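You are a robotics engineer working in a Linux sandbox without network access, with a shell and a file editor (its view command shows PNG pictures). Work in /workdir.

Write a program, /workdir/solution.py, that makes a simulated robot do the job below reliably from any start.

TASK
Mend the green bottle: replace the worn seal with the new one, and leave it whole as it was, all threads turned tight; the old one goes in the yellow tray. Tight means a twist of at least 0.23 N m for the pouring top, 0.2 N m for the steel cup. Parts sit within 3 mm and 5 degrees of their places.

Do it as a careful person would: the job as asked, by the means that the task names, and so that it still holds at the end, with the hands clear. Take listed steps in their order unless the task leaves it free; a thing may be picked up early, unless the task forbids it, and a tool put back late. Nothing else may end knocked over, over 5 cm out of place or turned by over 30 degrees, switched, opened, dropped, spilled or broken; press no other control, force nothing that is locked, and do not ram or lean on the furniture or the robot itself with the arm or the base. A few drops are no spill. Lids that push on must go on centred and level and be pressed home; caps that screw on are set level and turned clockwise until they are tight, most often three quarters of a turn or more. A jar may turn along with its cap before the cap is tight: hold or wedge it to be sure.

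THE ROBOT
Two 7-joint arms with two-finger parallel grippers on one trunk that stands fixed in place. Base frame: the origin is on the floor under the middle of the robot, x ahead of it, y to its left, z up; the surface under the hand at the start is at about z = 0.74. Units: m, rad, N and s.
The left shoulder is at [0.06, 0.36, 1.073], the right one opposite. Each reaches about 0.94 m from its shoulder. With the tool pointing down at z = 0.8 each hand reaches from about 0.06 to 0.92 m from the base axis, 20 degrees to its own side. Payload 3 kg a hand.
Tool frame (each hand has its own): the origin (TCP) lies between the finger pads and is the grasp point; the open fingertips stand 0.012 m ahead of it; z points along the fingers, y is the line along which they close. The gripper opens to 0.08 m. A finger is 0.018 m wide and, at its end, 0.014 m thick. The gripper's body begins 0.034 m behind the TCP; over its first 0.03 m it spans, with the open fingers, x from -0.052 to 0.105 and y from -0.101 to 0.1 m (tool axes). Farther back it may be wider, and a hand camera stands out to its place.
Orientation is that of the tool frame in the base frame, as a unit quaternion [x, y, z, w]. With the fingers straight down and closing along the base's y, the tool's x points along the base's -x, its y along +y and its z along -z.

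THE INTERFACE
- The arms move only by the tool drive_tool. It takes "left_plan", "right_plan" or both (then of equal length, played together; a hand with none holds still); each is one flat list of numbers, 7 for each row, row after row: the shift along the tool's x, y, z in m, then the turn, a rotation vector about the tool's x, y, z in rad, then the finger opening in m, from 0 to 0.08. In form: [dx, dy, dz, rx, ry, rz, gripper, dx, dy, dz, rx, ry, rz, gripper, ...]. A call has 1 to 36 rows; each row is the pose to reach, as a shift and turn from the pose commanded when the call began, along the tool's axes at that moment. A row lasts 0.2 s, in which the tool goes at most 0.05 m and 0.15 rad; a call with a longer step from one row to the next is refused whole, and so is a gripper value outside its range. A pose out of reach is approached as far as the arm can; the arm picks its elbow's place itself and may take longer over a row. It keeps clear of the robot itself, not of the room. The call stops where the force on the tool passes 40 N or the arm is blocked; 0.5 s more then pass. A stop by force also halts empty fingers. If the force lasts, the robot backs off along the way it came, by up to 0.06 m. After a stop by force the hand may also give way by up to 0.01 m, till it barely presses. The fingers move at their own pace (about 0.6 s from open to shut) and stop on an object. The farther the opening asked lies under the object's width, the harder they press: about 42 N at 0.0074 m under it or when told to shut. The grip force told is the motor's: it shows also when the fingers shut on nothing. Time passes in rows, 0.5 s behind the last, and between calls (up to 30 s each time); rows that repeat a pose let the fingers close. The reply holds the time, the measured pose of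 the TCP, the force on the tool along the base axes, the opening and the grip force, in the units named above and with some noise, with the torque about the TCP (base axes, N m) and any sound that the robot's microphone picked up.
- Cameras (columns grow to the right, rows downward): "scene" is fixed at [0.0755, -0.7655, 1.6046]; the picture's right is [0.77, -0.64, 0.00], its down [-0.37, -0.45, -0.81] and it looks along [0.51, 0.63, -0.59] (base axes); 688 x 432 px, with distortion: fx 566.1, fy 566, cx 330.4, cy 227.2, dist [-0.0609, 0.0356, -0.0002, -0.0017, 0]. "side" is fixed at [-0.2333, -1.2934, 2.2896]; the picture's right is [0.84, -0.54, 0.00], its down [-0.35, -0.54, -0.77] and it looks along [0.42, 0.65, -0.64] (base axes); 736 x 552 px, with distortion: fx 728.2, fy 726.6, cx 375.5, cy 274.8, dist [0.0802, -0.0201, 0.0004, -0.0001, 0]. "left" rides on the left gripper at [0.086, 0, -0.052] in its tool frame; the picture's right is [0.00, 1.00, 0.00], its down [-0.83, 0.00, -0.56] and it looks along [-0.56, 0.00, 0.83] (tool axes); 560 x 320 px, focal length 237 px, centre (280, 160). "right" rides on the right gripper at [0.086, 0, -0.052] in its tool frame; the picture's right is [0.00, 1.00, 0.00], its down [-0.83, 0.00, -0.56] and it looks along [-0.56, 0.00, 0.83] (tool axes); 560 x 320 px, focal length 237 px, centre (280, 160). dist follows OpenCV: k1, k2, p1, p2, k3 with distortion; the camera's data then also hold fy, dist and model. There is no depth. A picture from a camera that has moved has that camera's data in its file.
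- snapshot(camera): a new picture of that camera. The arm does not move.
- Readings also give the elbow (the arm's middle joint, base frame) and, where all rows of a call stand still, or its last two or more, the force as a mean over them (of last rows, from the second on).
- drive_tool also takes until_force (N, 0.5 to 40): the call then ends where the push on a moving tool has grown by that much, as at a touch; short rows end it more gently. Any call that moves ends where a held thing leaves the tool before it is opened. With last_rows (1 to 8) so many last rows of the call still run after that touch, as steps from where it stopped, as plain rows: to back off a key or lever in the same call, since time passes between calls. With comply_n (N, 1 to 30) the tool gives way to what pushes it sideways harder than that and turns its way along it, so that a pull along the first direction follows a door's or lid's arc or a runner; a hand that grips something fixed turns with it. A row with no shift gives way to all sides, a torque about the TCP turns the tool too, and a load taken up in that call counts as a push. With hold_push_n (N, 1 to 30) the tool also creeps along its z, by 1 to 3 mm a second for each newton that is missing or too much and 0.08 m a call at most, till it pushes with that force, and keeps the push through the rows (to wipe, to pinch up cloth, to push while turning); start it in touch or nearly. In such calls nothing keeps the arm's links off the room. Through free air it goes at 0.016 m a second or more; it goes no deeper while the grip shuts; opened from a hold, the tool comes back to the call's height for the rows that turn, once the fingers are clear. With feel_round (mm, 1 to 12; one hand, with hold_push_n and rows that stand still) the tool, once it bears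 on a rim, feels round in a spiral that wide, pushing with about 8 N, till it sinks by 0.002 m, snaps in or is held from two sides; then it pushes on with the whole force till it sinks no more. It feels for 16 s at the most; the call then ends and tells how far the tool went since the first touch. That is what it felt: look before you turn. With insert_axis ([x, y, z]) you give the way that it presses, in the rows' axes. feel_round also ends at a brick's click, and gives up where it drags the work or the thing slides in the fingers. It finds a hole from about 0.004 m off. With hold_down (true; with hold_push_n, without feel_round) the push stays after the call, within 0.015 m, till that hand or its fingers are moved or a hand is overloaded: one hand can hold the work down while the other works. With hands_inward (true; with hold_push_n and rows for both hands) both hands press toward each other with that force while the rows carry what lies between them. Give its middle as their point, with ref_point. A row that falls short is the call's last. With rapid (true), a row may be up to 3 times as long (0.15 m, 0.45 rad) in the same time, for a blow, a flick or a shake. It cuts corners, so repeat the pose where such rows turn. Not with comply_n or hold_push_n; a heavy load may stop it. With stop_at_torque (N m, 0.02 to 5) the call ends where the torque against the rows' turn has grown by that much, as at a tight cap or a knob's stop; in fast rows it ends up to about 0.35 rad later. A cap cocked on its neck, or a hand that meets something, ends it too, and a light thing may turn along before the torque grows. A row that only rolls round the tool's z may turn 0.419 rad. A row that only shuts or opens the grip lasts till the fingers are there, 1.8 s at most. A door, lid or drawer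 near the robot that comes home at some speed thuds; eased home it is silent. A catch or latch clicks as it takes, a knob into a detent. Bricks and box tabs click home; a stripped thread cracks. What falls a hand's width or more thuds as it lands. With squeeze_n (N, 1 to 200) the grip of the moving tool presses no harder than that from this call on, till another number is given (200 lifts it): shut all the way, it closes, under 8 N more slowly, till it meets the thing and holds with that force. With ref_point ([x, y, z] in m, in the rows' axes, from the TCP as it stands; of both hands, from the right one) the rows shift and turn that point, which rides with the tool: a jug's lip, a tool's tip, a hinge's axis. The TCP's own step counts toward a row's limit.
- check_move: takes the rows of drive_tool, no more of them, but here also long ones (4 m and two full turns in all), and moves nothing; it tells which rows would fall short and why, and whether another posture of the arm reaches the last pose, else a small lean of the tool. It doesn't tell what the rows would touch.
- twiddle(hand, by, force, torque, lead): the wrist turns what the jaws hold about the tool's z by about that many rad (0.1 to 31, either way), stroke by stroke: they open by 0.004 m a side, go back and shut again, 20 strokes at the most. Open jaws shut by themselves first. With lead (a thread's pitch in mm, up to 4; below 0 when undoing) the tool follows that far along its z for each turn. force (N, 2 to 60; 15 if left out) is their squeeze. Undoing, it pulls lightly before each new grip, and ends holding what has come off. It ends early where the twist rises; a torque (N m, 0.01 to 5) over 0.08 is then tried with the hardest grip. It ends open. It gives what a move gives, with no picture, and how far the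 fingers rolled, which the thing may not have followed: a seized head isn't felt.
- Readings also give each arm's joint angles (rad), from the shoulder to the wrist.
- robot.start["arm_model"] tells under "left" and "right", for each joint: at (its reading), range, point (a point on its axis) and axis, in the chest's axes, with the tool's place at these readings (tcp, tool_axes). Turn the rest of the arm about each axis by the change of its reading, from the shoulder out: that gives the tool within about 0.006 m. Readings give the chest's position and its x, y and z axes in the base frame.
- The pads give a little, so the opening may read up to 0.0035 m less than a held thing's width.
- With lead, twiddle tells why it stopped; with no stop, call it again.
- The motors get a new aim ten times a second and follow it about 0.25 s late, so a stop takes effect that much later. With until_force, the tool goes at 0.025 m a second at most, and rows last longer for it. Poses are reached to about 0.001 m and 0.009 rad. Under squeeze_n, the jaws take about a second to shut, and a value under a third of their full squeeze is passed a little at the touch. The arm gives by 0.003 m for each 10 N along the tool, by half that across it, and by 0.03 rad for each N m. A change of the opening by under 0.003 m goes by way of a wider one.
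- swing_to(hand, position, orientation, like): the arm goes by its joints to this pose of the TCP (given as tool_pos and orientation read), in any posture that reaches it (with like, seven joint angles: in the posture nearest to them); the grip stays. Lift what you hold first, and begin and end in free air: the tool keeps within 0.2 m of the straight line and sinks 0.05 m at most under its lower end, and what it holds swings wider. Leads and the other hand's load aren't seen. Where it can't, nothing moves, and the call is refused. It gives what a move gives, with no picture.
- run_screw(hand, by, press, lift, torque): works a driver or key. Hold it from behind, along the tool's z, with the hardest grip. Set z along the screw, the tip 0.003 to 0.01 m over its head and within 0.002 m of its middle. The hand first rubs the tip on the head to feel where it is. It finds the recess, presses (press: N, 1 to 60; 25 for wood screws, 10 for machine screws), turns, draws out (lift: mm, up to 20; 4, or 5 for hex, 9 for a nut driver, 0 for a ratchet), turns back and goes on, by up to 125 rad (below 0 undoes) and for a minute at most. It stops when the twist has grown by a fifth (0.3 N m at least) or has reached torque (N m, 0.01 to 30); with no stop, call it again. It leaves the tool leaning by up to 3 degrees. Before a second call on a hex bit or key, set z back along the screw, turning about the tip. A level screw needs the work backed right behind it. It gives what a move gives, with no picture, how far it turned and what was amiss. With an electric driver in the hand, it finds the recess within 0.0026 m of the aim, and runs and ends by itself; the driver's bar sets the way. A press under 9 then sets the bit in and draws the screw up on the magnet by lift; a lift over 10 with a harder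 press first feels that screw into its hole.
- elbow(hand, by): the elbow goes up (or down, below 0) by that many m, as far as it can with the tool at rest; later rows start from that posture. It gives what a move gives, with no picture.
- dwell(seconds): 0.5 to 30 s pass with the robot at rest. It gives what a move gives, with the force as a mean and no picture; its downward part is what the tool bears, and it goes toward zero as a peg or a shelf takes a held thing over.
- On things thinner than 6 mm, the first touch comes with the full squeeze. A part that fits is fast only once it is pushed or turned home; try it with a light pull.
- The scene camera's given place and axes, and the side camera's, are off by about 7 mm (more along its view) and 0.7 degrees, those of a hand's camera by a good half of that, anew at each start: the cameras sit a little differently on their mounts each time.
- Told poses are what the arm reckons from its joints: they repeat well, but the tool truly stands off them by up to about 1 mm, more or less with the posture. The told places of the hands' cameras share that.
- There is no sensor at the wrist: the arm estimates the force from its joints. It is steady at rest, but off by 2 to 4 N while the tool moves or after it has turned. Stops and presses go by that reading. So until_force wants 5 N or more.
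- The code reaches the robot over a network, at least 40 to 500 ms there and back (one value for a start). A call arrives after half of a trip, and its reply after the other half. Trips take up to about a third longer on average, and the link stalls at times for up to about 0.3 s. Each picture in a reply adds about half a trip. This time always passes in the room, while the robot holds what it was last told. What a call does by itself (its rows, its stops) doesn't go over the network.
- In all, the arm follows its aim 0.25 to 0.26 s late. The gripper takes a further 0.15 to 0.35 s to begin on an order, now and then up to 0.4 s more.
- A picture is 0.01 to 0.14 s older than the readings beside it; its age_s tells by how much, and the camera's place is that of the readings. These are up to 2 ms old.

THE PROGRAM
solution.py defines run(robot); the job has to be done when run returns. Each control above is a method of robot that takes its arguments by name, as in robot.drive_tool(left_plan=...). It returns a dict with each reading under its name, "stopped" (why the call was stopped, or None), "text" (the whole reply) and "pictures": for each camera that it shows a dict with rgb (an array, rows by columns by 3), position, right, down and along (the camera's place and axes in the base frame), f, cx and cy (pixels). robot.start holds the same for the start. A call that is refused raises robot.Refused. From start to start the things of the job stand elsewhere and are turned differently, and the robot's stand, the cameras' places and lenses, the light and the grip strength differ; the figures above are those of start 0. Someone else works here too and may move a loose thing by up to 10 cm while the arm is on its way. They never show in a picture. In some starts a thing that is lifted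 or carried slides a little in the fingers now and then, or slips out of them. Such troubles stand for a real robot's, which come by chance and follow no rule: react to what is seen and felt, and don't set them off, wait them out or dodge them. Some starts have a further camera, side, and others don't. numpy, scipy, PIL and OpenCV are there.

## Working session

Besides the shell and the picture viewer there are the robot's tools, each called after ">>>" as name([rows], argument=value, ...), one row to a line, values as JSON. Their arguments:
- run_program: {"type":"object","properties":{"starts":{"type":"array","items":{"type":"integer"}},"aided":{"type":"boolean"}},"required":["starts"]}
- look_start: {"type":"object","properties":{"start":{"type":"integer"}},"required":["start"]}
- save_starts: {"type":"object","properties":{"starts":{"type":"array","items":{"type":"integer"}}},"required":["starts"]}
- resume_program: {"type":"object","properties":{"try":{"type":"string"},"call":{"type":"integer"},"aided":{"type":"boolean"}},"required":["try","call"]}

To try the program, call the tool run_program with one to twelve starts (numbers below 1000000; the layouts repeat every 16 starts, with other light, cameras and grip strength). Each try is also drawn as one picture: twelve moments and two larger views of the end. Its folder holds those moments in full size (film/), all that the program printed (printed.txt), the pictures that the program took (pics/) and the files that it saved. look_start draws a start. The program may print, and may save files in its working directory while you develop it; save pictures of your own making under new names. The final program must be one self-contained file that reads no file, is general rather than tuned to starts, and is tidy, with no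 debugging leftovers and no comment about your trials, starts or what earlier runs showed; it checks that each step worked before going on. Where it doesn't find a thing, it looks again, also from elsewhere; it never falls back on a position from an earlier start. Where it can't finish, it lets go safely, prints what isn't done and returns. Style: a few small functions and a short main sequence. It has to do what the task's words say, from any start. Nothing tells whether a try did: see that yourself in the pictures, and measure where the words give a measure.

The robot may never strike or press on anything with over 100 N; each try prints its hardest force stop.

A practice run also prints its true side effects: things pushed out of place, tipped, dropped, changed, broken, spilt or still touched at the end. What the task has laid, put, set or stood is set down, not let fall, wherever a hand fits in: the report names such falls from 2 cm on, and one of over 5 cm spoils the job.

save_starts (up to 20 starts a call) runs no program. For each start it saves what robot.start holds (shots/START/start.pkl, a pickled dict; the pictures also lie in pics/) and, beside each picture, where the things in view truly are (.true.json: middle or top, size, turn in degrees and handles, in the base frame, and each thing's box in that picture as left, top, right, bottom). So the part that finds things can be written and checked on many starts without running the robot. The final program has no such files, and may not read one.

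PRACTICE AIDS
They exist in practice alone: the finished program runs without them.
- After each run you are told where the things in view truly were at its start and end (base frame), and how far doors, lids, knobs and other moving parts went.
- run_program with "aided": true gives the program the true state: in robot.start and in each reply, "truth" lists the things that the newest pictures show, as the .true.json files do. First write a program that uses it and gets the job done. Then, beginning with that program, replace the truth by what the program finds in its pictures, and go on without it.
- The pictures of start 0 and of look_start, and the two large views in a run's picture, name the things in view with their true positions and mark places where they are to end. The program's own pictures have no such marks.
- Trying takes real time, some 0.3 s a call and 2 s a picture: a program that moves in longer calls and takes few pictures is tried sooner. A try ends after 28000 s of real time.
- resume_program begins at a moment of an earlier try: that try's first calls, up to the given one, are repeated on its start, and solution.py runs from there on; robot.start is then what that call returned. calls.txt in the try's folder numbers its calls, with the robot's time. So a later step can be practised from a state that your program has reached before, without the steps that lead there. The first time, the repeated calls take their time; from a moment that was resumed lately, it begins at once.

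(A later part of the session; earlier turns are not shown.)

```bash
cd /workdir; cat src/b_arms.py
```

```text
# ---------------------------------------------------------------- the arms

OPEN, TRAVEL_HEIGHT, LOOKOUT_HEIGHT = 0.08, TABLE + 0.22, TABLE + 0.34
CAMERA_EYE = np.array([0.0863, 0, -0.0522])
CAMERA_AXES = np.array([[0, 1, 0], [-0.8271, 0, -0.5621], [-0.5621, 0, 0.8271]])

# Balls (x, y, z, radius) that fill a finger, from the middle of its pad, and the rest of the hand.
FINGER = np.array([(0, 8, 4, 8), (0, 9, -8, 10), (0, 12, -22, 13)]) / 1000
BODY = np.array([(0, y, -67, 33) for y in range(-70, 71, 35)] + [(0, y, -52, 19) for y in range(-84, 85, 28)]
                + [(-34, 0, -68, 22), (55, 0, -75, 15), (86, 0, -56, 24), (0, 0, -130, 62), (0, 0, -200, 55)]) / 1000


class Mishap(Exception):
    """A step went wrong; it can be tried again."""


def aim_at(point, yaw=0.0, lean=0.0):
    """An aim is (x, y, z, lean, roll, yaw); its angles are 0 with the fingers down, closing along y."""
    return np.array([*point[:3], lean, 0, yaw], float)


def turn_of(aim):
    return Rotation.from_euler("yxz", [math.pi - aim[3], aim[4], aim[5]])


def shifted(aim, shift):
    return aim + np.pad(shift, (0, 3))


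def backed(aim, distance):
    return shifted(aim, turn_of(aim).apply([0, 0, -distance]))


def raised(aim):
    return shifted(aim, max(TRAVEL_HEIGHT - aim[2], 0) * UP)


def balls(points, radius):
    points = np.reshape(points, (-1, 3))
    return np.column_stack([points, np.full(len(points), radius)])


def gap_between(these, those):
    return (cdist(these[:, :3], those[:, :3]) - these[:, 3:] - those[:, 3]).min()


class Hand:
    """One arm with its gripper and camera. Both hands share the robot's latest readings."""

    def __init__(self, robot, readings, name, side):
        self.robot, self.readings, self.name, self.side = robot, readings, name, side
        self.shoulder = np.array([0.06, 0.36 * side, 1.073])
        self.eye, self.axes = CAMERA_EYE, CAMERA_AXES
        self.opening, self.yaw = OPEN, 0.0
        self.load, self.level = None, 0.0       # what it holds, and the lean at which that is level, if any

    def call(self, control, **arguments):
        """Use one of the robot's controls; returns why it was stopped, if it was."""
        try:
            self.readings.update(getattr(self.robot, control)(**arguments))
        except self.robot.Refused as refusal:
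            raise Mishap(f"{control} was refused: {refusal}") from refusal
        return self.readings["stopped"]

    def read(self, key):
        return np.array(self.readings[f"{self.name}_{key}"])

    def aim(self):
        """Where the hand is; its yaw is counted on from the last one, through half turns too."""
        pitch, roll, yaw = Rotation.from_quat(self.read("orientation")).as_euler("yxz")
        self.yaw += math.remainder(yaw - self.yaw, math.tau)
        return np.array([*self.read("tool_pos"), math.remainder(math.pi - pitch, math.tau), roll, self.yaw])

    def go(self, *aims, step=0.045, turn=0.13, **options):
        """Move straight from aim to aim; tells whether a stop that was asked for ended the move."""
        rows = [self.aim()]
        for aim in aims:
            change = aim - rows[-1]
            count = math.ceil(max(np.linalg.norm(change[:3]) / step, np.linalg.norm(change[3:]) / turn, 1))
            rows.extend(np.linspace(rows[-1], aim, count + 1)[1:])
        for first in range(1, len(rows), 24):
            here = self.aim()
            into_tool = turn_of(here).inv()
            plan = [float(number) for row in rows[first:first + 24] for number in (
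                *into_tool.apply(row[:3] - here[:3]), *(into_tool * turn_of(row)).as_rotvec(), self.opening)]
            stopped = self.call("drive_tool", **{f"{self.name}_plan": plan}, **options)
            asked = options.keys() & {"until_force", "stop_at_torque", "feel_round"}
            if stopped and (not asked or "left the tool" in stopped):
                raise Mishap(f"the {self.name} hand was stopped: {stopped}")
            if stopped:
                return True
        return False

    def travel(self, aim):
        """Go up, over the things on the table, and down to the aim."""
        self.go(raised(self.aim()), raised(aim), aim)
        if np.linalg.norm((self.aim() - aim)[:3]) > 0.015:
            raise Mishap(f"the {self.name} hand didn't get where it was sent")

    def park(self):
        self.travel(aim_at((0.42, 0.5 * self.side, LOOKOUT_HEIGHT)))

    def swing(self, aim, posture):
        stopped = self.call("swing_to", hand=self.name, position=aim[:3].tolist(),
                            orientation=turn_of(aim).as_quat().tolist(), like=list(posture))
        self.yaw = aim[5]
        if stopped:
            raise Mishap(f"the {self.name} arm was stopped: {stopped}")

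    def open(self, opening=OPEN):
        self.opening, self.load, self.level = opening, None, 0.0
        self.go(self.aim(), squeeze_n=200)

    def grip(self, shape, squeeze):
        """Shut the fingers; tells whether they met something as wide as the shape."""
        self.opening = 0.0
        self.go(self.aim(), squeeze_n=squeeze)
        return self.holds(shape)

    def holds(self, shape):
        return -0.005 < self.read("grip_width") - 2 * shape.radius < 0.003

    def shoot(self):
        self.call("dwell", seconds=0.5)
        self.call("snapshot", camera=self.name)
        return self.readings["pictures"][self.name], self.aim()

    def view(self, picture, aim):
        return View(picture, aim[:3] + turn_of(aim).apply(self.eye), turn_of(aim).apply(self.axes))

    def look(self):
        return self.view(*self.shoot())

    def look_round(self, aside):
        """Views of the table from a row of places over it; they also serve to calibrate the camera."""
        self.open()
        shots = []
        for x, lean in ((0.38, 0.0), (0.5, -0.15), (0.66, -0.3)):
            self.travel(aim_at((x, aside * self.side, LOOKOUT_HEIGHT), lean=lean))
            shots.append(self.shoot())
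        self.park()
        error = np.median([calibrate(picture, CAMERA_EYE, CAMERA_AXES, OPEN) for picture, _ in shots], axis=0)
        self.eye = CAMERA_EYE + error[:3]
        self.axes = Rotation.from_rotvec(error[3] * CAMERA_AXES[2]).apply(CAMERA_AXES)
        return [self.view(*shot) for shot in shots]

    def see_load(self):
        """The pose of the part in the fingers, which may have slid or swung between them."""
        view, here = self.look(), self.aim()
        x, y = heading(here[5])[:2], heading(here[5] + math.pi / 2)[:2]
        spread = np.array([[*0.002 * x, 0, 0, 0], [*0.0004 * y, 0, 0, 0], [0, 0, 0.005, 0, 0],
                           [0, 0, 0, *0.1 * x], [0, 0, 0, *0.02 * y]])
        guess = np.array([*here[:2], here[2] - self.load.grip - 0.002, *(self.level - here[3]) * x])
        edges, _ = edges_of(self.load, 0)
        return view.fit(lambda poses: draw_shape(self.load, edges, poses, view.eye), guess, spread)

    def bearing(self, point):
        return math.atan2(point[1] - self.shoulder[1], point[0] - self.shoulder[0])

    def wrist(self, aim):
        along = turn_of(aim).apply(UP)
        flange = aim[:3] - 0.207 * along
        return flange + 0.088 * unit(np.cross(np.cross(along, self.shoulder - flange), along))

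    def reaches(self, aim):
        return 0.22 < np.linalg.norm(self.wrist(aim) - self.shoulder) < 0.712

    def bulk(self, aim, opening):
        """Balls that fill the fingers, the hand and the forearm at this aim."""
        finger = FINGER + (0, opening / 2, 0, 0)
        hand = np.vstack([finger, finger * (1, -1, 1, 1), BODY])
        hand[:, :3] = turn_of(aim).apply(hand[:, :3]) + aim[:3]
        wrist = self.wrist(aim)
        back = unit(self.shoulder - wrist)
        inward = self.side * unit(np.cross(back, turn_of(aim).apply(UP)))
        forearm = wrist + grid(np.arange(0, 0.25, 0.05), [0, 0.04, 0.085]) @ [back, inward]
        return np.vstack([hand, balls(forearm, 0.052)])

    def clearance(self, aims, opening, obstacles):
        """The least gap to the obstacles at these aims; none where out of reach or too near the table."""
        if not all(self.reaches(aim) for aim in aims):
            return 0
        bulks = np.array([self.bulk(aim, opening) for aim in aims])
        body = bulks[:, 2 * len(FINGER):]
        return gap_between(np.vstack(bulks), obstacles) if (body[..., 2] - body[..., 3]).min() > TABLE + 0.004 else 0
```

```bash
cd /workdir; cat src/c_job.py
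```

```text
# ---------------------------------------------------------------- the bench

THREAD, RISE = 2 * math.tau, 0.006      # a cap's whole thread: its angle and its height
STROKE, NIP = math.radians(110), math.radians(4)
FIRM, GIVE = 0.45, 0.03                 # the twist aimed at, N m; an arm's give, rad for each N m
SQUEEZE = 25
LEAST_GAP = 0.002
HOLD_LEAN = math.radians(-85)
TIP_FROM, TIP_TO = math.radians(26), math.radians(-58)      # the leans between which a tumbled cap is turned
SIDE_AIM = aim_at((0.45, -0.3, TABLE + 0.27), math.radians(245), HOLD_LEAN)
SIDE_POSTURE = (-0.25, 0.15, 0.1, 2.6, 1.8, 1.35, 0.38)


class Bench:
    """The two hands and what is known of the things on the table."""

    def __init__(self, robot):
        readings = dict(robot.start)
        self.worker, self.holder = Hand(robot, readings, "left", 1), Hand(robot, readings, "right", -1)
        self.upright_posture = self.holder.read("joint angles").tolist()
        self.loose = {BOTTLE: None, NEW_SEAL: None}             # poses; None till a thing is found
        self.fitted = {WORN_SEAL: 0, TOP: THREAD, CUP: THREAD}  # on the bottle, and how far screwed on
        self.tray = self.room = self.clutter = self.home = None
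        self.decoys = []                                        # places where a thing only seemed to be
        self.blocked = []                                       # aims that the hand didn't get to
        self.mishaps = 0

    def known(self, but=None):
        return {shape: pose for shape, pose in self.loose.items() if pose is not None and shape is not but}

    def forget(self, shape):
        self.decoys, self.loose[shape] = self.decoys[-2:] + [self.loose[shape]], None

    def lose(self, thing):
        """Note that a thing is missing. If it may have fallen on the open bottle, it is felt for there first."""
        self.loose[thing] = None
        if thing is not BOTTLE and CUP not in self.fitted:
            del self.loose[thing]
            self.fitted[thing] = 0

    def obstacles(self, hand, but, near):
        """Balls on all that the hand has to keep clear of round this place."""
        other = self.holder if hand is self.worker else self.worker
        rim = np.linspace(self.tray, np.roll(self.tray, 1, axis=0), 20) - 0.003 * UP
        found = [balls(self.clutter, 0.003), balls(rim, 0.003), other.bulk(other.aim(), OPEN)]
        found = np.vstack(found + [bulk_of(shape, pose) for shape, pose in self.known(but).items()])
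        return found[np.linalg.norm(found[:, :2] - near[:2], axis=1) < 0.45]

    def outermost(self):
        """The cap that is on the outside of the bottle, or its neck."""
        return next((cap for cap in (CUP, TOP) if cap in self.fitted), NECK)

    def work_yaw(self):
        """The worker's yaw at the bottle, with its camera on the side away from the holder."""
        return self.holder.aim()[5] - math.tau


def bulk_of(shape, pose):
    wall = [height * UP + (shape.radius - 0.004) * heading(angle)
            for height in np.arange(shape.height - 0.004, 0, -0.01) for angle in np.arange(0, math.tau, 0.35)]
    return balls(pose[:3] + Rotation.from_rotvec([-pose[4], pose[3], 0]).apply(wall), 0.004)


def survey(bench, both=True):
    """Look over the table for the tray and all things that are missing; with both hands, map it too."""
    aside = (0.2, 0.2, 0.32, 0.1)[bench.mishaps % 4]
    if both:
        withdraw_holder(bench)
    views = bench.worker.look_round(aside) + (bench.holder.look_round(aside) if both else [])
    for shape in [shape for shape, pose in bench.loose.items() if pose is None]:
        xs, ys = np.arange(0.3, 1.0, 0.005), np.arange(-0.65, 0.65, 0.005)
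        taken = [*bench.known().values(), *bench.decoys]
        spots = [spot(shape, views, xs, ys, lie, taken) for lie in lies_of(shape, bench.mishaps > 0)]
        pose, score = max(spots, key=lambda found: found[1])
        bench.loose[shape] = pose if score > (0.3 if both else 0.45) else None
    tray = find_tray(views)
    bench.tray = bench.tray if tray is None else tray
    if bench.tray is None or bench.loose[BOTTLE] is None:
        raise Mishap("the tray or the bottle isn't seen")
    if both:
        bench.room, clutter = map_table(views)
        things = [(middle_of(*thing), 0.06 if tumbled(*thing) else 0.045) for thing in bench.known().items()]
        for place, radius in things + [(bench.tray.mean(axis=0), 0.09)]:
            clutter = clutter[np.linalg.norm(clutter[:, :2] - place[:2], axis=1) > radius]
        bench.clutter = clutter


def find(bench, shape):
    """The pose of a loose thing; a missing one is looked for with the free hand first, then with both."""
    for both in (bench.holder.load is not BOTTLE, True):
        if bench.loose[shape] is None:
            survey(bench, both)
    if bench.loose[shape] is None:
        bench.lose(shape)
        raise Mishap(f"the {shape.name} isn't seen")
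    return bench.loose[shape]


def recheck(bench, hand, shape, any_way_up=False):
    """A close look at a loose thing; a mishap if it doesn't lie where and how it was thought to."""
    view, before, fits = hand.look(), bench.loose[shape], []
    span = 0.003 * (np.arange(-40, 41) if shape.tight or tilt(before) < 15 else np.arange(-8, 9))
    for lie in lies_of(shape, True) if any_way_up else [before[2:]]:
        guess, _ = spot(shape, [view], before[0] + span, before[1] + span, lie, bench.known(shape).values())
        fits.append(measure(shape, view, guess, 0, 0) if shape is BOTTLE else measure(shape, view, guess))
    pose, fit = max(fits, key=lambda found: found[1])
    if fit < 0.42:
        bench.forget(shape)
        raise Mishap(f"the {shape.name} isn't where it was")
    if pose[2] < TABLE + 0.003:
        pose[2:] = TABLE, 0, 0
    bench.loose[shape] = pose
    shift, turn = apart(middle_of(shape, pose), middle_of(shape, before)), np.cross(axis_of(pose), axis_of(before))
    if shift > 0.012:
        raise Mishap(f"the {shape.name} lies {shift:.3f} m from where it was")
    if any_way_up and (abs(tilt(pose) - tilt(before)) > 45 or np.linalg.norm(turn) > 0.25):
        raise Mishap(f"the {shape.name} lies another way up")
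    return pose


# ---------------------------------------------------------------- holding the bottle

def side_aim(bottle, azimuth):
    return aim_at(at(bottle, TABLE + BOTTLE.grip) - 0.002 * heading(azimuth), azimuth + math.pi, HOLD_LEAN)


def choose_azimuth(bench, bottle):
    """The direction from which the holder gets at the bottle best."""
    holder, obstacles, options = bench.holder, bench.obstacles(bench.holder, BOTTLE, bottle), []
    for change in np.radians(np.arange(-24, 25, 6)):
        azimuth = holder.bearing(bottle) + math.radians(38) + change
        path = [shifted(side_aim(bottle, azimuth), -back * heading(azimuth)) for back in np.arange(0, 0.12, 0.022)]
        gap = holder.clearance(path, OPEN, obstacles)
        if gap > LEAST_GAP:
            options.append((0.01 / gap + 2 * abs(change) + 0.2 * bench.mishaps * RANDOM.random(), azimuth))
    if not options:
        raise Mishap("there is no room to take hold of the bottle")
    return min(options)[1]


def hold_bottle(bench):
    """Grip the bottle from the side, and bring it within the worker's reach."""
    holder = bench.holder
    if holder.load is BOTTLE:
        return
    bench.worker.park()
    azimuth = choose_azimuth(bench, find(bench, BOTTLE))
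    if holder.aim()[3] > -1:
        holder.travel(aim_at(SIDE_AIM))
        holder.swing(SIDE_AIM, SIDE_POSTURE)
    holder.open()
    holder.travel(shifted(side_aim(bench.loose[BOTTLE], azimuth), -0.11 * heading(azimuth)))
    for back in (0.06, 0):
        bottle = recheck(bench, holder, BOTTLE)
        holder.go(shifted(side_aim(bottle, azimuth), -back * heading(azimuth)), step=0.012)
    if not holder.grip(BOTTLE, 200):
        raise Mishap("the bottle isn't in the hand")
    holder.load = BOTTLE
    bench.home = bottle if bench.home is None else bench.home
    make_room(bench)


def slide_bottle(bench, place):
    holder, shift = bench.holder, at(place - bench.loose[BOTTLE][:len(place)], 0)
    if np.linalg.norm(shift) > 0.003:
        start, bench.loose[BOTTLE] = holder.aim(), upright(place, TABLE)
        holder.go(shifted(start, 0.002 * UP), shifted(start, shift + 0.002 * UP), shifted(start, shift), step=0.008)


def slide_is_clear(bench, shift):
    holder, bottle = bench.holder, bench.loose[BOTTLE]
    obstacles, shares = bench.obstacles(holder, BOTTLE, bottle), (0.33, 0.67, 1)
    swept = np.vstack([bulk_of(BOTTLE, upright(bottle[:3] + share * shift, TABLE)) for share in shares])
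    path = [shifted(holder.aim(), share * shift) for share in shares]
    return min(gap_between(swept, obstacles), holder.clearance(path, OPEN, obstacles)) > LEAST_GAP


def make_room(bench, crowded=None):
    """Slide the held bottle as little as will do: into the worker's reach, and away from a crowded part."""
    bottle, span = bench.loose[BOTTLE], np.linspace(-0.14, 0.14, 29)
    for shift in sorted(grid(span, span, [0]).reshape(-1, 3), key=lambda shift: np.linalg.norm(shift) + 0.6 * shift[0]):
        place = bottle[:3] + shift
        suits = apart(place, bench.worker.shoulder) < 0.765 and (crowded is None or apart(place, crowded) > 0.15)
        if suits and (np.linalg.norm(shift) < 0.001 or slide_is_clear(bench, shift)):
            return slide_bottle(bench, place)
    raise Mishap("there is no room to move the bottle")


def release_bottle(bench):
    """Open the holder if it is down at the bottle, and take it back and up."""
    holder = bench.holder
    here = holder.aim()
    if here[3] < -1 and here[2] < TRAVEL_HEIGHT - 0.01:
        bottle, ahead = bench.loose[BOTTLE], heading(here[5] - math.pi)
        back = 0 if bottle is None else np.clip(0.07 - (bottle[:3] - here[:3]) @ ahead, 0, 0.08)
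        holder.open()
        holder.go(shifted(here, -back * ahead), step=0.015)
        holder.go(raised(holder.aim()))


def withdraw_holder(bench):
    """Take the holder out of the way, with its fingers pointing down."""
    release_bottle(bench)
    if bench.holder.aim()[3] < -1:
        bench.holder.travel(SIDE_AIM)
        bench.holder.swing(aim_at(SIDE_AIM), bench.upright_posture)
    bench.holder.park()


# ---------------------------------------------------------------- picking and putting

def opening_for(part):
    return 2 * part.radius + 0.012


def lean_against(pose, yaw, lean):
    """How far fingers of this yaw and lean are off the axis of a part."""
    return lean + pose[3:] @ heading(yaw)[:2]


def grip_aim(part, pose, yaw, lean):
    """The aim that has the tips of the pads round a part, clear of what it lies on."""
    if tumbled(part, pose):
        return backed(aim_at(middle_of(part, pose), yaw, lean), 0.006)
    off = math.sin(lean_against(pose, yaw, lean))
    depth = (part.grip + 0.003 + 0.004 * abs(off)) * axis_of(pose) - 0.01 * UP
    tips = aim_at(pose[:3] + depth, yaw, lean)
    return shifted(tips, -turn_of(tips).apply([0.009 * off, 0, 0.007]))


def yaw_cost(part, pose, yaw):
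    """How ill a yaw suits a tilted part: the pads should meet it squarely, with its top toward the camera."""
    if tumbled(part, pose):
        along, across = axis_of(pose) @ heading(yaw), axis_of(pose) @ heading(yaw + math.pi / 2)
        return max(along, 0) if abs(across) < 0.14 else math.inf
    return 2 * np.linalg.norm(pose[3:] + np.linalg.norm(pose[3:]) * heading(yaw)[:2])


def best_grip(bench, hand, part, pose, level=0.0):
    """The cost and aim of the roomiest way to have the hand round a part, leaning as near to level as can be."""
    obstacles, best = bench.obstacles(hand, part, pose), (math.inf, None)
    level = TIP_FROM if tumbled(part, pose) else level
    for swing in np.radians(np.arange(-100, 191, 15)):
        yaw = hand.bearing(pose) - hand.side * swing
        cost = yaw_cost(part, pose, yaw) + 0.15 * (abs(swing - 0.8) + min(bench.mishaps, 3) * RANDOM.random())
        cost += 2 * sum(apart(aim, pose) < 0.03 and abs(aim[5] - yaw) < 0.4 for aim in bench.blocked)
        for lean in np.radians([0, 10, -10, 18, -18, 24, -24, 30, -30, 38, -38]):
            aim = grip_aim(part, pose, yaw, level + lean)
            if cost + 2.5 * abs(lean) < best[0]:
                gap = hand.clearance([aim, backed(aim, 0.035), backed(aim, 0.07)], opening_for(part), obstacles)
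                if gap > LEAST_GAP and cost + 2.5 * abs(lean) + 0.01 / gap < best[0]:
                    best = cost + 2.5 * abs(lean) + 0.01 / gap, aim
    return best


def choose_grip(bench, part):
    """The hand and aim to pick a loose part with; the holder, then the bottle, make way if they must."""
    pose = find(bench, part)
    if bench.holder.load is BOTTLE:
        cost, aim = best_grip(bench, bench.worker, part, pose)
        if cost < 2.5:
            return bench.worker, aim
    for crowded in (False, True):
        if crowded:
            hold_bottle(bench)
            make_room(bench, pose)
        withdraw_holder(bench)
        bench.worker.park()
        options = [(*best_grip(bench, hand, part, pose), hand) for hand in (bench.worker, bench.holder)]
        cost, aim, hand = min(options, key=lambda option: option[0] - 0.3 * bench.mishaps * option[2].side)
        if cost < 3 or (aim is not None and (crowded or apart(pose, bench.loose[BOTTLE]) > 0.14)):
            return hand, aim
    bench.forget(part)
    raise Mishap(f"there is no room to pick up the {part.name}")


def pick(bench, part):
    """Lift a loose part from the table; returns the hand that has it."""
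    hand, aim = choose_grip(bench, part)
    hand.open(opening_for(part))
    hand.travel(backed(aim, 0.07))
    pose = recheck(bench, hand, part, any_way_up=part.tight > 0)
    if not tumbled(part, pose):
        hand.go(backed(grip_aim(part, pose, aim[5], aim[3]), 0.03))
        pose = recheck(bench, hand, part)
    aim = grip_aim(part, pose, aim[5], aim[3])
    hand.go(backed(aim, 0.025), aim, step=0.003, until_force=8)
    if np.linalg.norm((hand.aim() - aim)[:3]) > 0.006:
        bench.blocked.append(aim)
        raise Mishap(f"the fingers didn't get round the {part.name}")
    if not hand.grip(part, SQUEEZE):
        raise Mishap(f"the {part.name} isn't in the hand")
    del bench.loose[part]
    hand.load, hand.level = part, math.inf if tumbled(part, pose) else lean_against(pose, aim[5], aim[3])
    hand.go(backed(hand.aim(), 0.04), step=0.015)
    return hand


def lower(hand, pose, place, clear):
    """Centre the load, now at this pose, over a place and let it down; returns the aim that would have it there."""
    end = shifted(hand.aim(), place[:3] - pose[:3])
    hand.go(shifted(end, clear * UP), step=0.005)
    hand.go(shifted(end, clear * UP), shifted(end, -0.003 * UP), step=0.002, until_force=7)
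    if not hand.holds(hand.load):
        raise Mishap(f"the {hand.load.name} left the fingers")
    return end


def put_down(bench, hand, place, aim):
    part = hand.load
    hand.travel(shifted(aim, 0.03 * UP))
    pose = hand.see_load()
    clear = 0.009 + part.radius * math.sin(math.radians(tilt(pose)))
    end = lower(hand, pose, place, clear)
    if hand.aim()[2] > end[2] + clear + 0.003:
        raise Mishap(f"the {part.name} didn't reach the table")
    hand.open(opening_for(part))
    bench.loose[part] = place
    hand.go(backed(hand.aim(), 0.07), step=0.02)
    recheck(bench, hand, part)


def free_places(bench, hand):
    """Places for a part at the worker's side of the bottle, the handiest first."""
    bottle = bench.loose[BOTTLE]
    wish = (0.44, max(bottle[1] + 0.17, 0.12))
    shunned = [(bottle, 0.17), (bench.tray.mean(axis=0), 0.15)] + [(pose, 0.11) for pose in bench.known().values()]
    for place in sorted(bench.room, key=lambda place: apart(place, wish)):
        free = place[0] > 0.39 and place[1] > bottle[1] + 0.08 and all(apart(place, p) > r for p, r in shunned)
        if free and all(each.reaches(aim_at(at(place, TABLE))) for each in (hand, bench.worker)):
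            yield upright(place, TABLE)
    raise Mishap(f"there is no room to put down the {hand.load.name}")


def tip_up(bench, hand):
    """Set down a tumbled cap; the worker leans far over to do so, which turns it a quarter toward upright."""
    cap, yaw = hand.load, -hand.side * math.pi / 2
    leans = (TIP_TO if hand is bench.worker else hand.aim()[3], TIP_FROM)
    for place in free_places(bench, hand):
        aims = [backed(aim_at(at(place, TABLE + 0.03), yaw, lean), back) for lean in leans for back in (0.006, 0.07)]
        if hand.clearance(aims, opening_for(cap), bench.obstacles(hand, cap, place)) > 0.015:
            break
    hand.travel(shifted(aims[0], 0.02 * UP))
    hand.go(shifted(aims[0], -0.018 * UP), step=0.002, until_force=7)
    hand.open(opening_for(cap))
    bench.loose[cap] = place
    hand.go(backed(hand.aim(), 0.07), step=0.02)
    hand.go(backed(grip_aim(cap, place, yaw, 0), 0.08))
    recheck(bench, hand, cap, any_way_up=True)


def put_aside(bench, hand):
    if hand.level == math.inf:
        return tip_up(bench, hand)
    level = np.clip(hand.level, -0.66, 0.42)
    for place in free_places(bench, hand):
        _, aim = best_grip(bench, hand, hand.load, place, level)
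        if aim is not None and abs(aim[3] - level) < 0.01 + 0.05 * bench.mishaps:
            return put_down(bench, hand, place, aim)


# ---------------------------------------------------------------- working on the bottle

def sight_bottle(bench):
    """Look down on the held bottle and note its axis; tells whether what should be outermost sits in place."""
    worker, shape, axis = bench.worker, bench.outermost(), bench.loose[BOTTLE]
    guess = upright(axis, TABLE + shape.seat)
    worker.open()
    worker.travel(aim_at(at(axis, guess[2] + shape.height + 0.045), bench.work_yaw()))
    pose, fit = measure(shape, worker.look(), guess, 0 if shape is NECK else 0.002, 0)
    if fit < (0.35 if shape is CUP else 0.55) or apart(pose, axis) > 0.012:
        return False
    if apart(pose, axis) > 0.005 + 0.001 * bench.mishaps:
        release_bottle(bench)
        raise Mishap("the bottle has shifted in the hand")
    bench.loose[BOTTLE] = upright(pose, TABLE)
    return abs(pose[2] - guess[2]) < 0.003


def regrip(bench, part, yaw, squeeze):
    """Grip a part on the bottle anew at this yaw; if it isn't there, it counts as missing."""
    worker = bench.worker
    height = TABLE + part.seat + part.grip
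    if part.tight:
        height += RISE * np.clip(1 - bench.fitted[part] / THREAD, 0, 1)
    if worker.opening == 0:
        worker.open(opening_for(part))
    above = at(bench.loose[BOTTLE], max(worker.aim()[2], height))
    worker.go(aim_at(above, worker.aim()[5]), aim_at(above, yaw), turn=0.39)
    if above[2] > height + 0.003:
        worker.open(OPEN if abs(yaw - bench.work_yaw()) < 0.3 else opening_for(part))
        worker.go(aim_at(at(above, height), yaw), step=0.005, until_force=12)
    if not worker.grip(part, squeeze):
        del bench.fitted[part]
        bench.loose[part] = None
        raise Mishap(f"the {part.name} isn't on the bottle")


def screw(bench, cap, angle, **options):
    """Turn the gripped cap clockwise by the angle, following its thread; tells whether it was stopped."""
    start = bench.worker.aim()
    stopped = bench.worker.go(start - angle * np.array([0, 0, RISE / THREAD, 0, 0, 1]), **options)
    bench.fitted[cap] += start[5] - bench.worker.aim()[5]
    return stopped


def take_off(bench, part):
    """Unscrew a part as far as need be and lift it off; a light pull tells whether it is free."""
    hold_bottle(bench)
    sight_bottle(bench)
    worker, yaw = bench.worker, bench.work_yaw()
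    for stroke in range(14 if part.tight else 3):
        if part.tight and (stroke or bench.fitted[part] > 0):
            regrip(bench, part, yaw - STROKE / 2, 200)
            screw(bench, part, -STROKE, turn=0.39)
        else:
            regrip(bench, part, yaw, SQUEEZE)
        lifted, pull = shifted(worker.aim(), 0.04 * UP), 12 if part.tight else 28
        if bench.fitted[part] <= 0 and not worker.go(lifted, step=0.003, until_force=pull):
            worker.load = part
            del bench.fitted[part]
            return worker
    raise Mishap(f"the {part.name} doesn't come off")


def seat(bench, part):
    """Carry the part in the worker's hand to the bottle and let it down on its seat, or on its thread."""
    worker, below = bench.worker, bench.outermost()
    rim = TABLE + below.seat + below.height
    place = at(bench.loose[BOTTLE], TABLE + part.seat + (RISE if part.tight else 0))
    worker.travel(aim_at(at(place, rim + 0.018 + part.grip), bench.work_yaw() + (STROKE / 2 if part.tight else 0)))
    pose = worker.see_load()
    if tilt(pose) > 3.5:
        raise Mishap(f"the {part.name} hangs askew in the fingers")
    end = lower(worker, pose, place, rim + 0.005 - place[2])
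    if worker.aim()[2] > end[2] + 0.0025:
        worker.go(worker.aim(), worker.aim(), hold_push_n=8, feel_round=3)
    if abs(worker.aim()[2] - end[2]) > 0.0035 or not worker.holds(part):
        raise Mishap(f"the {part.name} doesn't go down on its seat")
    worker.load, bench.fitted[part] = None, 0


def nip(bench, cap):
    """Turn the gripped cap in short steps till it is firm, and let go. The holder's give tells the twist."""
    slack = loaded = bench.holder.aim()[5]
    for _ in range(round(STROKE / NIP)):
        screw(bench, cap, NIP)
        loaded = min(loaded, bench.holder.aim()[5])
        if slack - loaded > FIRM * GIVE:
            break
    bench.worker.open(opening_for(cap))
    return (bench.holder.aim()[5] - loaded) / GIVE


def tighten(bench, cap):
    """Screw a seated cap down till it is well over tight; returns the twist that it bore."""
    squeeze, stiff = 22, False
    for stroke in range(12):
        if stiff or bench.fitted[cap] + STROKE > THREAD - 0.4:
            twist = nip(bench, cap)
            if twist > 1.4 * cap.tight:
                return twist
            squeeze, stiff = squeeze + 4, False
        else:
            stiff = screw(bench, cap, STROKE, turn=0.39 if stroke else 0.13, stop_at_torque=0.6)
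        regrip(bench, cap, bench.work_yaw() + STROKE / 2, squeeze)
    raise Mishap(f"the {cap.name} doesn't get tight")


# ---------------------------------------------------------------- the steps

def take(bench, part):
    return take_off(bench, part) if part in bench.fitted else pick(bench, part)


def take_level(bench, part):
    if take(bench, part) is not bench.worker or abs(bench.worker.level) > 0.15:
        raise Mishap(f"the {part.name} has to be laid ready first")


def lay_aside(bench, part):
    put_aside(bench, take(bench, part))


def tray_aim(bench, part):
    """The middle of the tray's floor and the worker's aim for it; the holder makes way if it must."""
    place = upright(bench.tray.mean(axis=0), TABLE + TRAY_FLOOR)
    cost, aim = best_grip(bench, bench.worker, part, place)
    if cost > 4:
        withdraw_holder(bench)
        cost, aim = best_grip(bench, bench.worker, part, place)
    if aim is None:
        raise Mishap("there is no room for the hand at the tray")
    return place, aim


def in_tray(bench, part):
    pose = find(bench, part)
    return apart(pose, bench.tray.mean(axis=0)) < 0.042 and tilt(pose) < 10


def discard(bench, part):
    if part in bench.loose and in_tray(bench, part):
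        bench.worker.travel(raised(aim_at(bench.loose[part])))
        pose = recheck(bench, bench.worker, part)
        if in_tray(bench, part) and best_grip(bench, bench.worker, part, pose)[0] > 2.5:
            return
    take_level(bench, part)
    _, aim = tray_aim(bench, part)
    bench.worker.travel(raised(aim))
    tray = find_tray([bench.worker.look()])
    if tray is None:
        put_aside(bench, bench.worker)
        survey(bench)
        raise Mishap("the tray wasn't seen from above")
    bench.tray = tray
    put_down(bench, bench.worker, *tray_aim(bench, part))
    if not in_tray(bench, part):
        raise Mishap(f"the {part.name} isn't in the tray")


def put_on(bench, part):
    if part in bench.fitted:
        lay_aside(bench, part)
    find(bench, part)
    hold_bottle(bench)
    if not sight_bottle(bench):
        raise Mishap(f"the {bench.outermost().name} isn't seen in its place")
    take_level(bench, part)
    if bench.holder.load is None:
        raise Mishap("the bottle has to be held again")
    seat(bench, part)
    if part.tight:
        print(f"The {part.name} bears a twist of {tighten(bench, part):.2f} N m.")
    if not sight_bottle(bench):
        raise Mishap(f"the {part.name} isn't seen in its place")


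def stand_clear(bench):
    """Bring the bottle back to where it stood and take the hands away."""
    bench.worker.park()
    if bench.holder.load is BOTTLE and slide_is_clear(bench, at(bench.home - bench.loose[BOTTLE], 0)):
        slide_bottle(bench, bench.home)
    release_bottle(bench)


def free_hands(bench):
    """After a mishap: set down what is still held, and note what has gone from the fingers."""
    if bench.holder.load is None or not bench.holder.holds(BOTTLE):
        release_bottle(bench)
    for hand in (bench.worker, bench.holder):
        part = hand.load
        if part is not BOTTLE and part and hand.holds(part):
            hand.go(raised(hand.aim()), step=0.01)
            put_aside(bench, hand)
        elif part is not BOTTLE:
            if part:
                bench.lose(part)
            hand.open(max(hand.opening, min(hand.read("grip_width") + 0.012, OPEN)))
            hand.go(raised(hand.aim()), step=0.02)


def persist(bench, step, *parts):
    """Do a step, starting it afresh after each mishap; tells whether it got done."""
    for bench.mishaps in range(20):
        try:
            if bench.mishaps:
                free_hands(bench)
            step(bench, *parts)
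            return True
        except Mishap as mishap:
            print(f"Trying again: {mishap}.")
    return False


STEPS = (
    ("find the things", survey),
    ("lay the new seal ready", lay_aside, NEW_SEAL),
    ("take off the steel cup", lay_aside, CUP),
    ("take off the pouring top", lay_aside, TOP),
    ("put the worn seal in the tray", discard, WORN_SEAL),
    ("fit the new seal", put_on, NEW_SEAL),
    ("screw on the pouring top", put_on, TOP),
    ("screw on the steel cup", put_on, CUP),
)


def run(robot):
    bench = Bench(robot)
    for number, (_, *step) in enumerate(STEPS):
        if not persist(bench, *step):
            print("Not done:", "; ".join(name for name, *_ in STEPS[number:]))
            persist(bench, free_hands)
            break
    else:
        print("The bottle is mended.")
    persist(bench, stand_clear)
```

```bash
cd /workdir; cat dev/hooks.py dev/quiet.py dev/e_drop.py dev/e_odd.py dev/e_tumble.py dev/lg.sh dev/ev.sh; cat dev/t_tumble.py dev/tumble_data.py dev/data.py
```

```text
# ================================================================ dev logging (not in the final program)
import json, sys, time, functools
np.set_printoptions(precision=4, suppress=True, linewidth=170)
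_TR, _META, _ST = {}, [], {}
_TN = {"bottle": "vacuum bottle", "neck": "vacuum bottle"}
_HALF = {"new seal": 0.005, "worn seal": 0.005, "pouring top": 0.015, "steel cup": 0.0255, "bottle": 0.0685, "neck": 0.0685 - 0.115}
def _t(): return "%6.1f" % _ST["bench"].worker.readings["time_s"]
def _true(shape):
    t = _TR.get(_TN.get(shape.name, shape.name))
    return None if not t or not t.get("centre") else (np.array(t["centre"]) - _HALF[shape.name] * UP, t.get("tilt"), t.get("yaw"))
def _err(shape, pose):
    t = _true(shape)
    return "" if t is None else "err %s tilt %.1f/%s" % (((pose[:3] - t[0]) * 1e3).round(1), tilt(pose), t[1])
_call = Hand.call
def call(self, control, **a):
    s = _call(self, control, **a); b = _ST["bench"]; r = self.readings
    loads = [_TN.get(h.load.name, h.load.name) for h in (b.worker, b.holder) if h.load]
    for th in r.pop("truth", None) or []:
        n, p = th["name"], th.get("centre")
        if n in _TR and p and _TR[n].get("centre") and n not in loads and np.linalg.norm(np.array(p) - _TR[n]["centre"]) > 0.005:
            print(_t(), "      ** moved", n, _TR[n]["centre"], "->", p, "tilt", th.get("tilt"))
        _TR[n] = th
    if self.load and _true(self.load) is not None:
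        t = _true(self.load); here = self.aim(); rel = turn_of(here).inv().apply(t[0] - here[:3]); old = _ST.get(self.name)
        if old is None or old[2] is not self.load or np.linalg.norm(rel - old[0]) > 0.002 or abs(t[1] - old[1]) > 1:
            print(_t(), "      ++ in hand", self.load.name, (rel * 1e3).round(1), "tilt", t[1], "at", here[:3]); _ST[self.name] = rel, t[1], self.load
    extra = [l.split("; the commanded")[0].replace("the force on the tool changed by as much as was asked", "FORCE")[:200] for l in r["text"].split("\n") if l and not l.startswith(("time_s", "left", "right", "chest", "hardest press", "stops so far"))] if control != "snapshot" else []
    if extra: print(_t(), "      >>", self.name, extra, "F", self.read("ft_force"), "p", self.read("tool_pos"))
    if control == "snapshot":
        f = sys._getframe(); names = []
        while f: names.append(f.f_code.co_name); f = f.f_back
        _META.append(dict(tag="/".join(n for n in names[1:12] if n not in ("call", "shoot", "look", "w", "persist", "run", "_run"))[:60], hand=self.name, t=r["time_s"], p=list(self.read("tool_pos")), q=list(self.read("orientation")), w=float(self.read("grip_width")), truth={k: {x: v.get(x) for x in ("centre", "yaw", "tilt")} for k, v in _TR.items()}))
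        json.dump(_META, open("meta.json", "w"))
    return s
Hand.call = call
def _wrap(name, show, owner=None):
    f = getattr(owner, name) if owner else globals()[name]
    def w(*a, **k):
        out = f(*a, **k); msg = show(out, *a)
        if msg: print(_t(), "   ", name, msg, flush=True)
        return out
    setattr(owner, name, w) if owner else globals().__setitem__(name, w)
_deg = lambda aim: None if aim is None else (np.degrees(aim[[3, 5]]).round(0).tolist())
_wrap("measure", lambda o, sh, *a: "%s %s like %.2f %s" % (sh.name, o[0][:3], o[1], _err(sh, o[0])))
_wrap("spot", lambda o, sh, v, *a: len(v) > 1 and o[1] > 0.33 and "%s %s score %.2f %s" % (sh.name, o[0][:2], o[1], _err(sh, o[0])))
_wrap("find_tray", lambda o, v: "%s true %s" % (None if o is None else o.mean(0)[:2], (_TR.get("scrap tray") or {}).get("top")))
_wrap("see_load", lambda o, h: "%s hang %.1f tilt %.1f %s" % (h.load.name, (h.aim()[2] - o[2]) * 1e3, tilt(o), _err(h.load, o)), Hand)
_wrap("grip", lambda o, h, sh, sq: (not o or sys._getframe(2).f_code.co_name != "regrip") and "%s %s %s w %.4f f %.1f" % (h.name, sh.name, o, h.read("grip_width"), h.read("grip_force")), Hand)
_wrap("best_grip", lambda o, b, h, p, pose, *a: "%s %s %s cost %.2f lean,yaw %s" % (h.name, p.name, pose[:2], o[0], _deg(o[1])))
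_wrap("choose_azimuth", lambda o, b, p: "%.0f (bearing %.0f)" % (math.degrees(o), math.degrees(b.holder.bearing(p))))
_wrap("slide_bottle", lambda o, b, p: "%s" % p[:2])
def _lowered(o, h, pose, place, clear):
    t, bt = _true(h.load), _true(BOTTLE)
    return "%s off %s F %s" % (h.load.name, ((h.aim() - o)[:3] * 1e3).round(1), h.read("ft_force")) + ("" if t is None else " true %s tilt %s to bottle %s" % (t[0], t[1], ((t[0] - bt[0])[:2] * 1e3).round(1)))
_wrap("lower", _lowered)
def _state(b, cap):
    t, bt = _true(cap), _true(BOTTLE)
    return "wound %.0f Tz %.2f %.2f F %s" % (math.degrees(b.fitted[cap]), b.worker.read("wrist_torque")[2], b.holder.read("wrist_torque")[2], b.worker.read("ft_force")) + ("" if t is None else " true z %.4f yaw %s tilt %s bottle z %.4f yaw %s" % (t[0][2], t[2], t[1], bt[0][2], bt[2]))
_wrap("screw", lambda o, b, cap, ang: ("%s %s" % (o, _state(b, cap))) if abs(ang) > 0.2 else _ST.setdefault("nips", []).append(round(b.holder.aim()[5] * 1e3)))
_wrap("nip", lambda o, b, cap: "%.2f %s %s" % (o, [round(b.holder.aim()[5] * 1e3) - v for v in _ST.pop("nips")], _state(b, cap)))
_persist = persist
def persist(bench, step, *parts):
    _ST["bench"] = bench; print(_t(), "STEP", step.__name__, [p.name for p in parts], "cpu %.0f" % time.process_time(), flush=True)
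    return _persist(bench, step, *parts)

_real_print, _LOG = print, open("log.txt", "w")
def print(*a, **k):
    _real_print(*a, file=_LOG, flush=True)
    s = " ".join(str(x) for x in a)
    if any(w in s for w in ("DROP", "RESULT", "Not done", "bears", "mended")): _real_print(s[:150], flush=True)

# ---- forced drops
import random as _rnd
_call2 = Hand.call
def call(self, control, **a):
    plan = a.get(self.name + "_plan"); b = _ST["bench"]
    if "rng" not in _ST: _ST["rng"] = _rnd.Random(str(self.robot.start["right_tool_pos"]) + str(self.robot.start["pictures"]["left"]["rgb"][5, :9]) + SALT); _ST["drops"] = 0
    rng = _ST["rng"]; part = self.load
    names = []; f = sys._getframe()
    while f: names.append(f.f_code.co_name); f = f.f_back
    if plan and part and part is not BOTTLE and plan[-1] == 0 and "travel" in names and len(plan) >= 35 and _ST["drops"] < MAXDROPS and b.mishaps == 0 and rng.random() < PDROP[part.name]:
        n = len(plan) // 7; k = rng.randrange(0, n - 2); rows = np.array(plan).reshape(n, 7)[:k + 3].copy()
        rows[k:, 6] = 2 * part.radius + 0.005; _ST["drops"] += 1; here = self.aim()
        self.load = None; _call2(self, control, **{self.name + "_plan": rows.ravel().tolist()})
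        _call2(self, "dwell", seconds=1.0)
        print(_t(), "DROP", part.name, "row", k, "/", n, "from", here[:3], "at", self.aim()[:3], "->", _TR[part.name].get("centre"), "tilt", _TR[part.name].get("tilt"))
        _call2(self, control, **{self.name + "_plan": [0, 0, 0, 0, 0, 0, 0.0]}); self.load = part
        self.readings["stopped"] = "forced: the held thing left the tool"
        return self.readings["stopped"]
    return _call2(self, control, **a)
Hand.call = call
SALT, MAXDROPS = "a", 8
PDROP = {"new seal": 0.5, "worn seal": 0.7, "pouring top": 0.7, "steel cup": 0.7}
_real_print, _LOG = print, open("log.txt", "w")
def print(*a, **k):
    _real_print(*a, file=_LOG, flush=True)
    s = " ".join(str(x) for x in a)
    if any(w in s for w in ("DROP", "Not done", "bears", "mended")): _real_print(s[:150], flush=True)

import random as _rnd
def run(robot):
    bench = Bench(robot); w = bench.worker
    rng = _rnd.Random(str(robot.start["pictures"]["left"]["rgb"][5, :9]))
    for _, *step in STEPS[:4]:
        if not persist(bench, *step): return
    def drop(bench, part, where):
        hold_bottle(bench); take_level(bench, part); w.travel(where())
        w.open(opening_for(part)); w.call("dwell", seconds=1.5); w.grip(part, 20); w.load = part
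        print(_t(), "DROP", part.name, "at", w.aim()[:3], "->", _TR[part.name].get("centre"), "tilt", _TR[part.name].get("tilt"))
    def over_rim():
        k = rng.randrange(4); s = rng.random(); p = bench.tray[k] * s + bench.tray[k - 1] * (1 - s)
        p = p + unit(p - bench.tray.mean(0)) * rng.uniform(-0.018, 0.012)
        return aim_at(at(p, TRAVEL_HEIGHT), w.aim()[5])
    def over_neck():
        return aim_at(at(bench.loose[BOTTLE][:3] + rng.uniform(0.003, 0.03) * heading(rng.uniform(0, 6.3)), rng.uniform(0.905, 0.96)), bench.work_yaw())
    for part, where, step in [(WORN_SEAL, over_rim, discard)] * 3 + [(NEW_SEAL, over_neck, put_on)] * 3:
        if not persist(bench, lambda b, p: drop(b, p, where), part): return
        first = [True]
        def again(b, p):
            if first: first.pop(); raise Mishap("forced")
            step(b, p)
        ok = persist(bench, again, part)
        print(_t(), "RESULT", ok, bench.mishaps, _TR[part.name].get("centre"), _TR[part.name].get("tilt"))
        if not ok and part is NEW_SEAL: break
        if not ok: bench.loose[part] = None; persist(bench, free_hands); return
    persist(bench, stand_clear)

import random as _rnd
def _mid(cap): return np.array(_TR[cap.name]["centre"])
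def quarter(bench, cap, yaw, goal=None):
    w = bench.worker
    def pivot(c, lean): return backed(aim_at(c, yaw, lean), 0.006)
    w.open(opening_for(cap)); c = _mid(cap)
    w.travel(backed(pivot(c, 0.45), 0.07)); w.look(); c = _mid(cap)
    w.go(pivot(c, 0.45), step=0.01, until_force=10)
    ok = w.grip(cap, SQUEEZE)
    w.go(pivot(c + 0.04 * UP, 0.45), pivot(c + 0.04 * UP, -1.01)); w.look()
    w.go(pivot(at(c, TABLE + 0.038), -1.01), step=0.01)
    w.go(pivot(at(c, TABLE + 0.012), -1.01), step=0.002, until_force=7)
    z = w.aim()[2]; w.open(opening_for(cap)); w.go(backed(w.aim(), 0.07), step=0.02); w.look()
    print(_t(), "RESULT", cap.name, ok, "z %.4f" % z, "yaw %.0f" % math.degrees(yaw), c, "->", _TR[cap.name]["centre"], _TR[cap.name]["tilt"], _TR[cap.name]["yaw"])
    w.go(raised(w.aim()))
def run(robot):
    bench = Bench(robot); w = bench.worker
    rng = _rnd.Random(str(robot.start["pictures"]["left"]["rgb"][5, :9]))
    for _, *step in STEPS[:4]:
        if not persist(bench, *step): return
    yaws = {}
    for cap in (TOP, CUP):
        c = _mid(cap); obst = bench.obstacles(w, cap, c); best = []
        for swing in np.radians(np.arange(-120, 121, 10)):
            yaw = w.bearing(c) - swing
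            aims = [backed(aim_at(at(c, TABLE + 0.024), yaw, l), b) for l in (0.45, -1.01) for b in (0.006, 0.05)]
            best.append((min(w.clearance(aims, 0.07, obst), 0.015) + 0.003 * rng.random(), yaw))
        yaws[cap] = max(best)[1]; print("RESULT yaw", max(best))
    _META.append(dict(tag="calib", eye=list(w.eye), axes=w.axes.tolist(), yaws={c.name: y for c, y in yaws.items()}))
    for k in range(1, 5):
        for cap in (TOP, CUP): quarter(bench, cap, yaws[cap])
        if k == 4: break
        eye = w.eye, w.axes
        w.look_round(0.2); w.eye, w.axes = eye
        for cap in (TOP, CUP):
            w.open(opening_for(cap))
            for n in range(4):
                yaw = w.bearing(_mid(cap)) - math.radians(rng.uniform(-90, 140))
                if n == 0: yaw = yaws[cap]
                w.travel(backed(aim_at(_mid(cap) + [rng.uniform(-.01, .01), rng.uniform(-.01, .01), 0], yaw, rng.choice([0, 0, 0.3])), 0.09)); w.look()
    persist(bench, stand_clear)
#!/bin/sh
# condensed log
(cat $1/log.txt 2>/dev/null || cat $1/printed.txt) | grep -v "hardest press" | sed -e "s/the commanded pose.*']/']/; s/the commanded pose.*\"\]/]/; s/stopped in row/row/; s/the force on the tool changed by as much as was asked/FORCE/; s/the torque grew by the amount asked/TORQUE/; s/  */ /g" | cut -c1-190
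#!/bin/sh
# unusual events
for d in "$@"; do echo "== $d"; (cat $d/log.txt 2>/dev/null || cat $d/printed.txt) | grep "DROP\|Trying\|leant\|left the tool\|since the first touch\|Not done\|bears\|thud\|sound\|crack\|Traceback\|Error" | sed 's/  */ /g' | cut -c1-170 | uniq; done
import sys,time,glob; sys.path.insert(0,'/workdir/dev')
from tumble_data import *
import tumble_data, data
exec(open('/workdir/src/a_sight.py').read())
np.set_printoptions(precision=3,suppress=True,linewidth=170)
def judge(shape,view,c):
    out=[]
    span=0.003*np.arange(-20,21)
    for lie in lies_of(shape,True):
        g,sc=spot(shape,[view],c[0]+span,c[1]+span,lie,[])
        out.append((round(tilt(g)/90),g,sc))
    res=[]
    for k in range(3):
        (p,f),g,sc=max([(measure(shape,view,g),g,sc) for kk,g,sc in out if kk==k],key=lambda o:o[0][1])
        e,t=edges_of(shape,look_of(shape,g,view.eye)); cv=draw_shape(shape,e,p[None],view.eye)
        res.append((f,p,sc,view.likeness(cv,t,0.0015)[0],view.sharpness(cv)[0],cv))
    return res
def items():
    for r in ('101','104','107'):
        for i,a in enumerate(tumble_data.load('runs/021_start'+r)):
            if a['tag'].startswith('look_round') or a['w']<0.0625: continue
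            for shape in (TOP,CUP):
                t=a['truth'][shape.name]; c=np.array(t['centre'])
                if np.linalg.norm(c-a['p'])<0.102 and c[2]<0.78 and abs(a['w']-2*shape.radius-0.012)<0.002: yield r,i,a,shape,t,c
if __name__=='__main__':
  ims=[]
  for r,i,a,shape,t,c in items():
    view=View(a['pic'],a['eye'],a['axes']); t0=time.time(); res=judge(shape,view,c)
    k=round(t['tilt']/90); best=int(np.argmax([x[0] for x in res])); p=res[k][1]
    yaw=a['yaws'][shape.name]; d=(math.degrees(math.atan2(p[4],p[3])-yaw)+90)%360-90 if k==1 else 0
    print(r,'%2d'%i,shape.name[:5],k,'OK ' if best==k else 'BAD','fit',np.array([x[0] for x in res]),'margin %.2f'%(res[k][0]-max(x[0] for j,x in enumerate(res) if j!=k)),'err',((middle_of(shape,p)-c)*1e3).round(0),'tilt %.0f dir %.0f'%(tilt(p),d),'look',look_of(shape,p,view.eye),'%.1fs'%(time.time()-t0))
import json,glob,os,sys,cv2,numpy as np
sys.path.insert(0,'/workdir/dev')
from data import pic,tile
from scipy.spatial.transform import Rotation as Rot
def load(run):
    m=json.load(open(run+'/meta.json')); cal=[a for a in m if a['tag']=='calib'][0]; k=m.index(cal); m.remove(cal)
    fs=sorted(f for f in glob.glob(run+'/pics/*.png') if not os.path.basename(f).startswith('000'))
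    out=[]
    for a,f in list(zip(m,fs))[k:]:
        a['pic']=pic(f); R=Rot.from_quat(a['q']); a['eye']=np.array(a['p'])+R.apply(cal['eye']); a['axes']=R.apply(cal['axes']); a['yaws']=cal['yaws']; a['run']=run; out.append(a)
    return out
if __name__=='__main__':
    d=load(sys.argv[1]); ims=[]
    for i,a in enumerate(d):
        print(i,a['tag'],a['truth']['pouring top']['tilt'],a['truth']['steel cup']['tilt'])
    sel=[int(x) for x in sys.argv[2].split(',')]
    for i in sel:
        im=d[i]['pic']['rgb'].copy(); cv2.putText(im,str(i),(5,20),0,0.7,(255,255,255),2); ims.append(im)
    tile(ims,3,'/tmp/m.png')
import json,os,glob,cv2,numpy as np
from scipy.spatial.transform import Rotation as Rot
np.set_printoptions(precision=4,suppress=True,linewidth=170)
def pic(path):
    d=json.load(open(path[:-4]+'.json')); d['rgb']=cv2.imread(path)[...,::-1].copy(); d['path']=path; return d
def load(run,tags=None,hand=None):
    m=json.load(open(run+'/meta.json')); fs=sorted(f for f in glob.glob(run+'/pics/*.png') if not os.path.basename(f).startswith('000'))
    assert len(m)==len(fs),(run,len(m),len(fs))
    out=[]
    for a,f in zip(m,fs):
        if (tags is None or any(a['tag'].removeprefix('call/').startswith(t) for t in tags)) and hand in(None,a['hand']):
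            a['pic']=pic(f); a['p']=np.array(a['p']); a['R']=Rot.from_quat(a['q']); out.append(a)
            if not os.environ.get('TOLD'):
                k=np.radians(34.2); A=np.array([[0,1,0],[-np.cos(k),0,-np.sin(k)],[-np.sin(k),0,np.cos(k)]])@a['R'].as_matrix().T
                a['pic'].update(position=a['p']+a['R'].apply([0.0863,0,-0.0522]),right=A[0],down=A[1],along=A[2])
    return out
def start_pic(run,hand): return pic(run+'/pics/000_%s.png'%hand)
def tile(ims,cols,path,scale=1):
    ims=[cv2.resize(i,None,fx=scale,fy=scale,interpolation=cv2.INTER_AREA if scale<1 else cv2.INTER_CUBIC) for i in ims]
    while len(ims)%cols: ims.append(np.zeros_like(ims[0]))
    cv2.imwrite(path,np.vstack([np.hstack(ims[i:i+cols]) for i in range(0,len(ims),cols)])[...,::-1])
```

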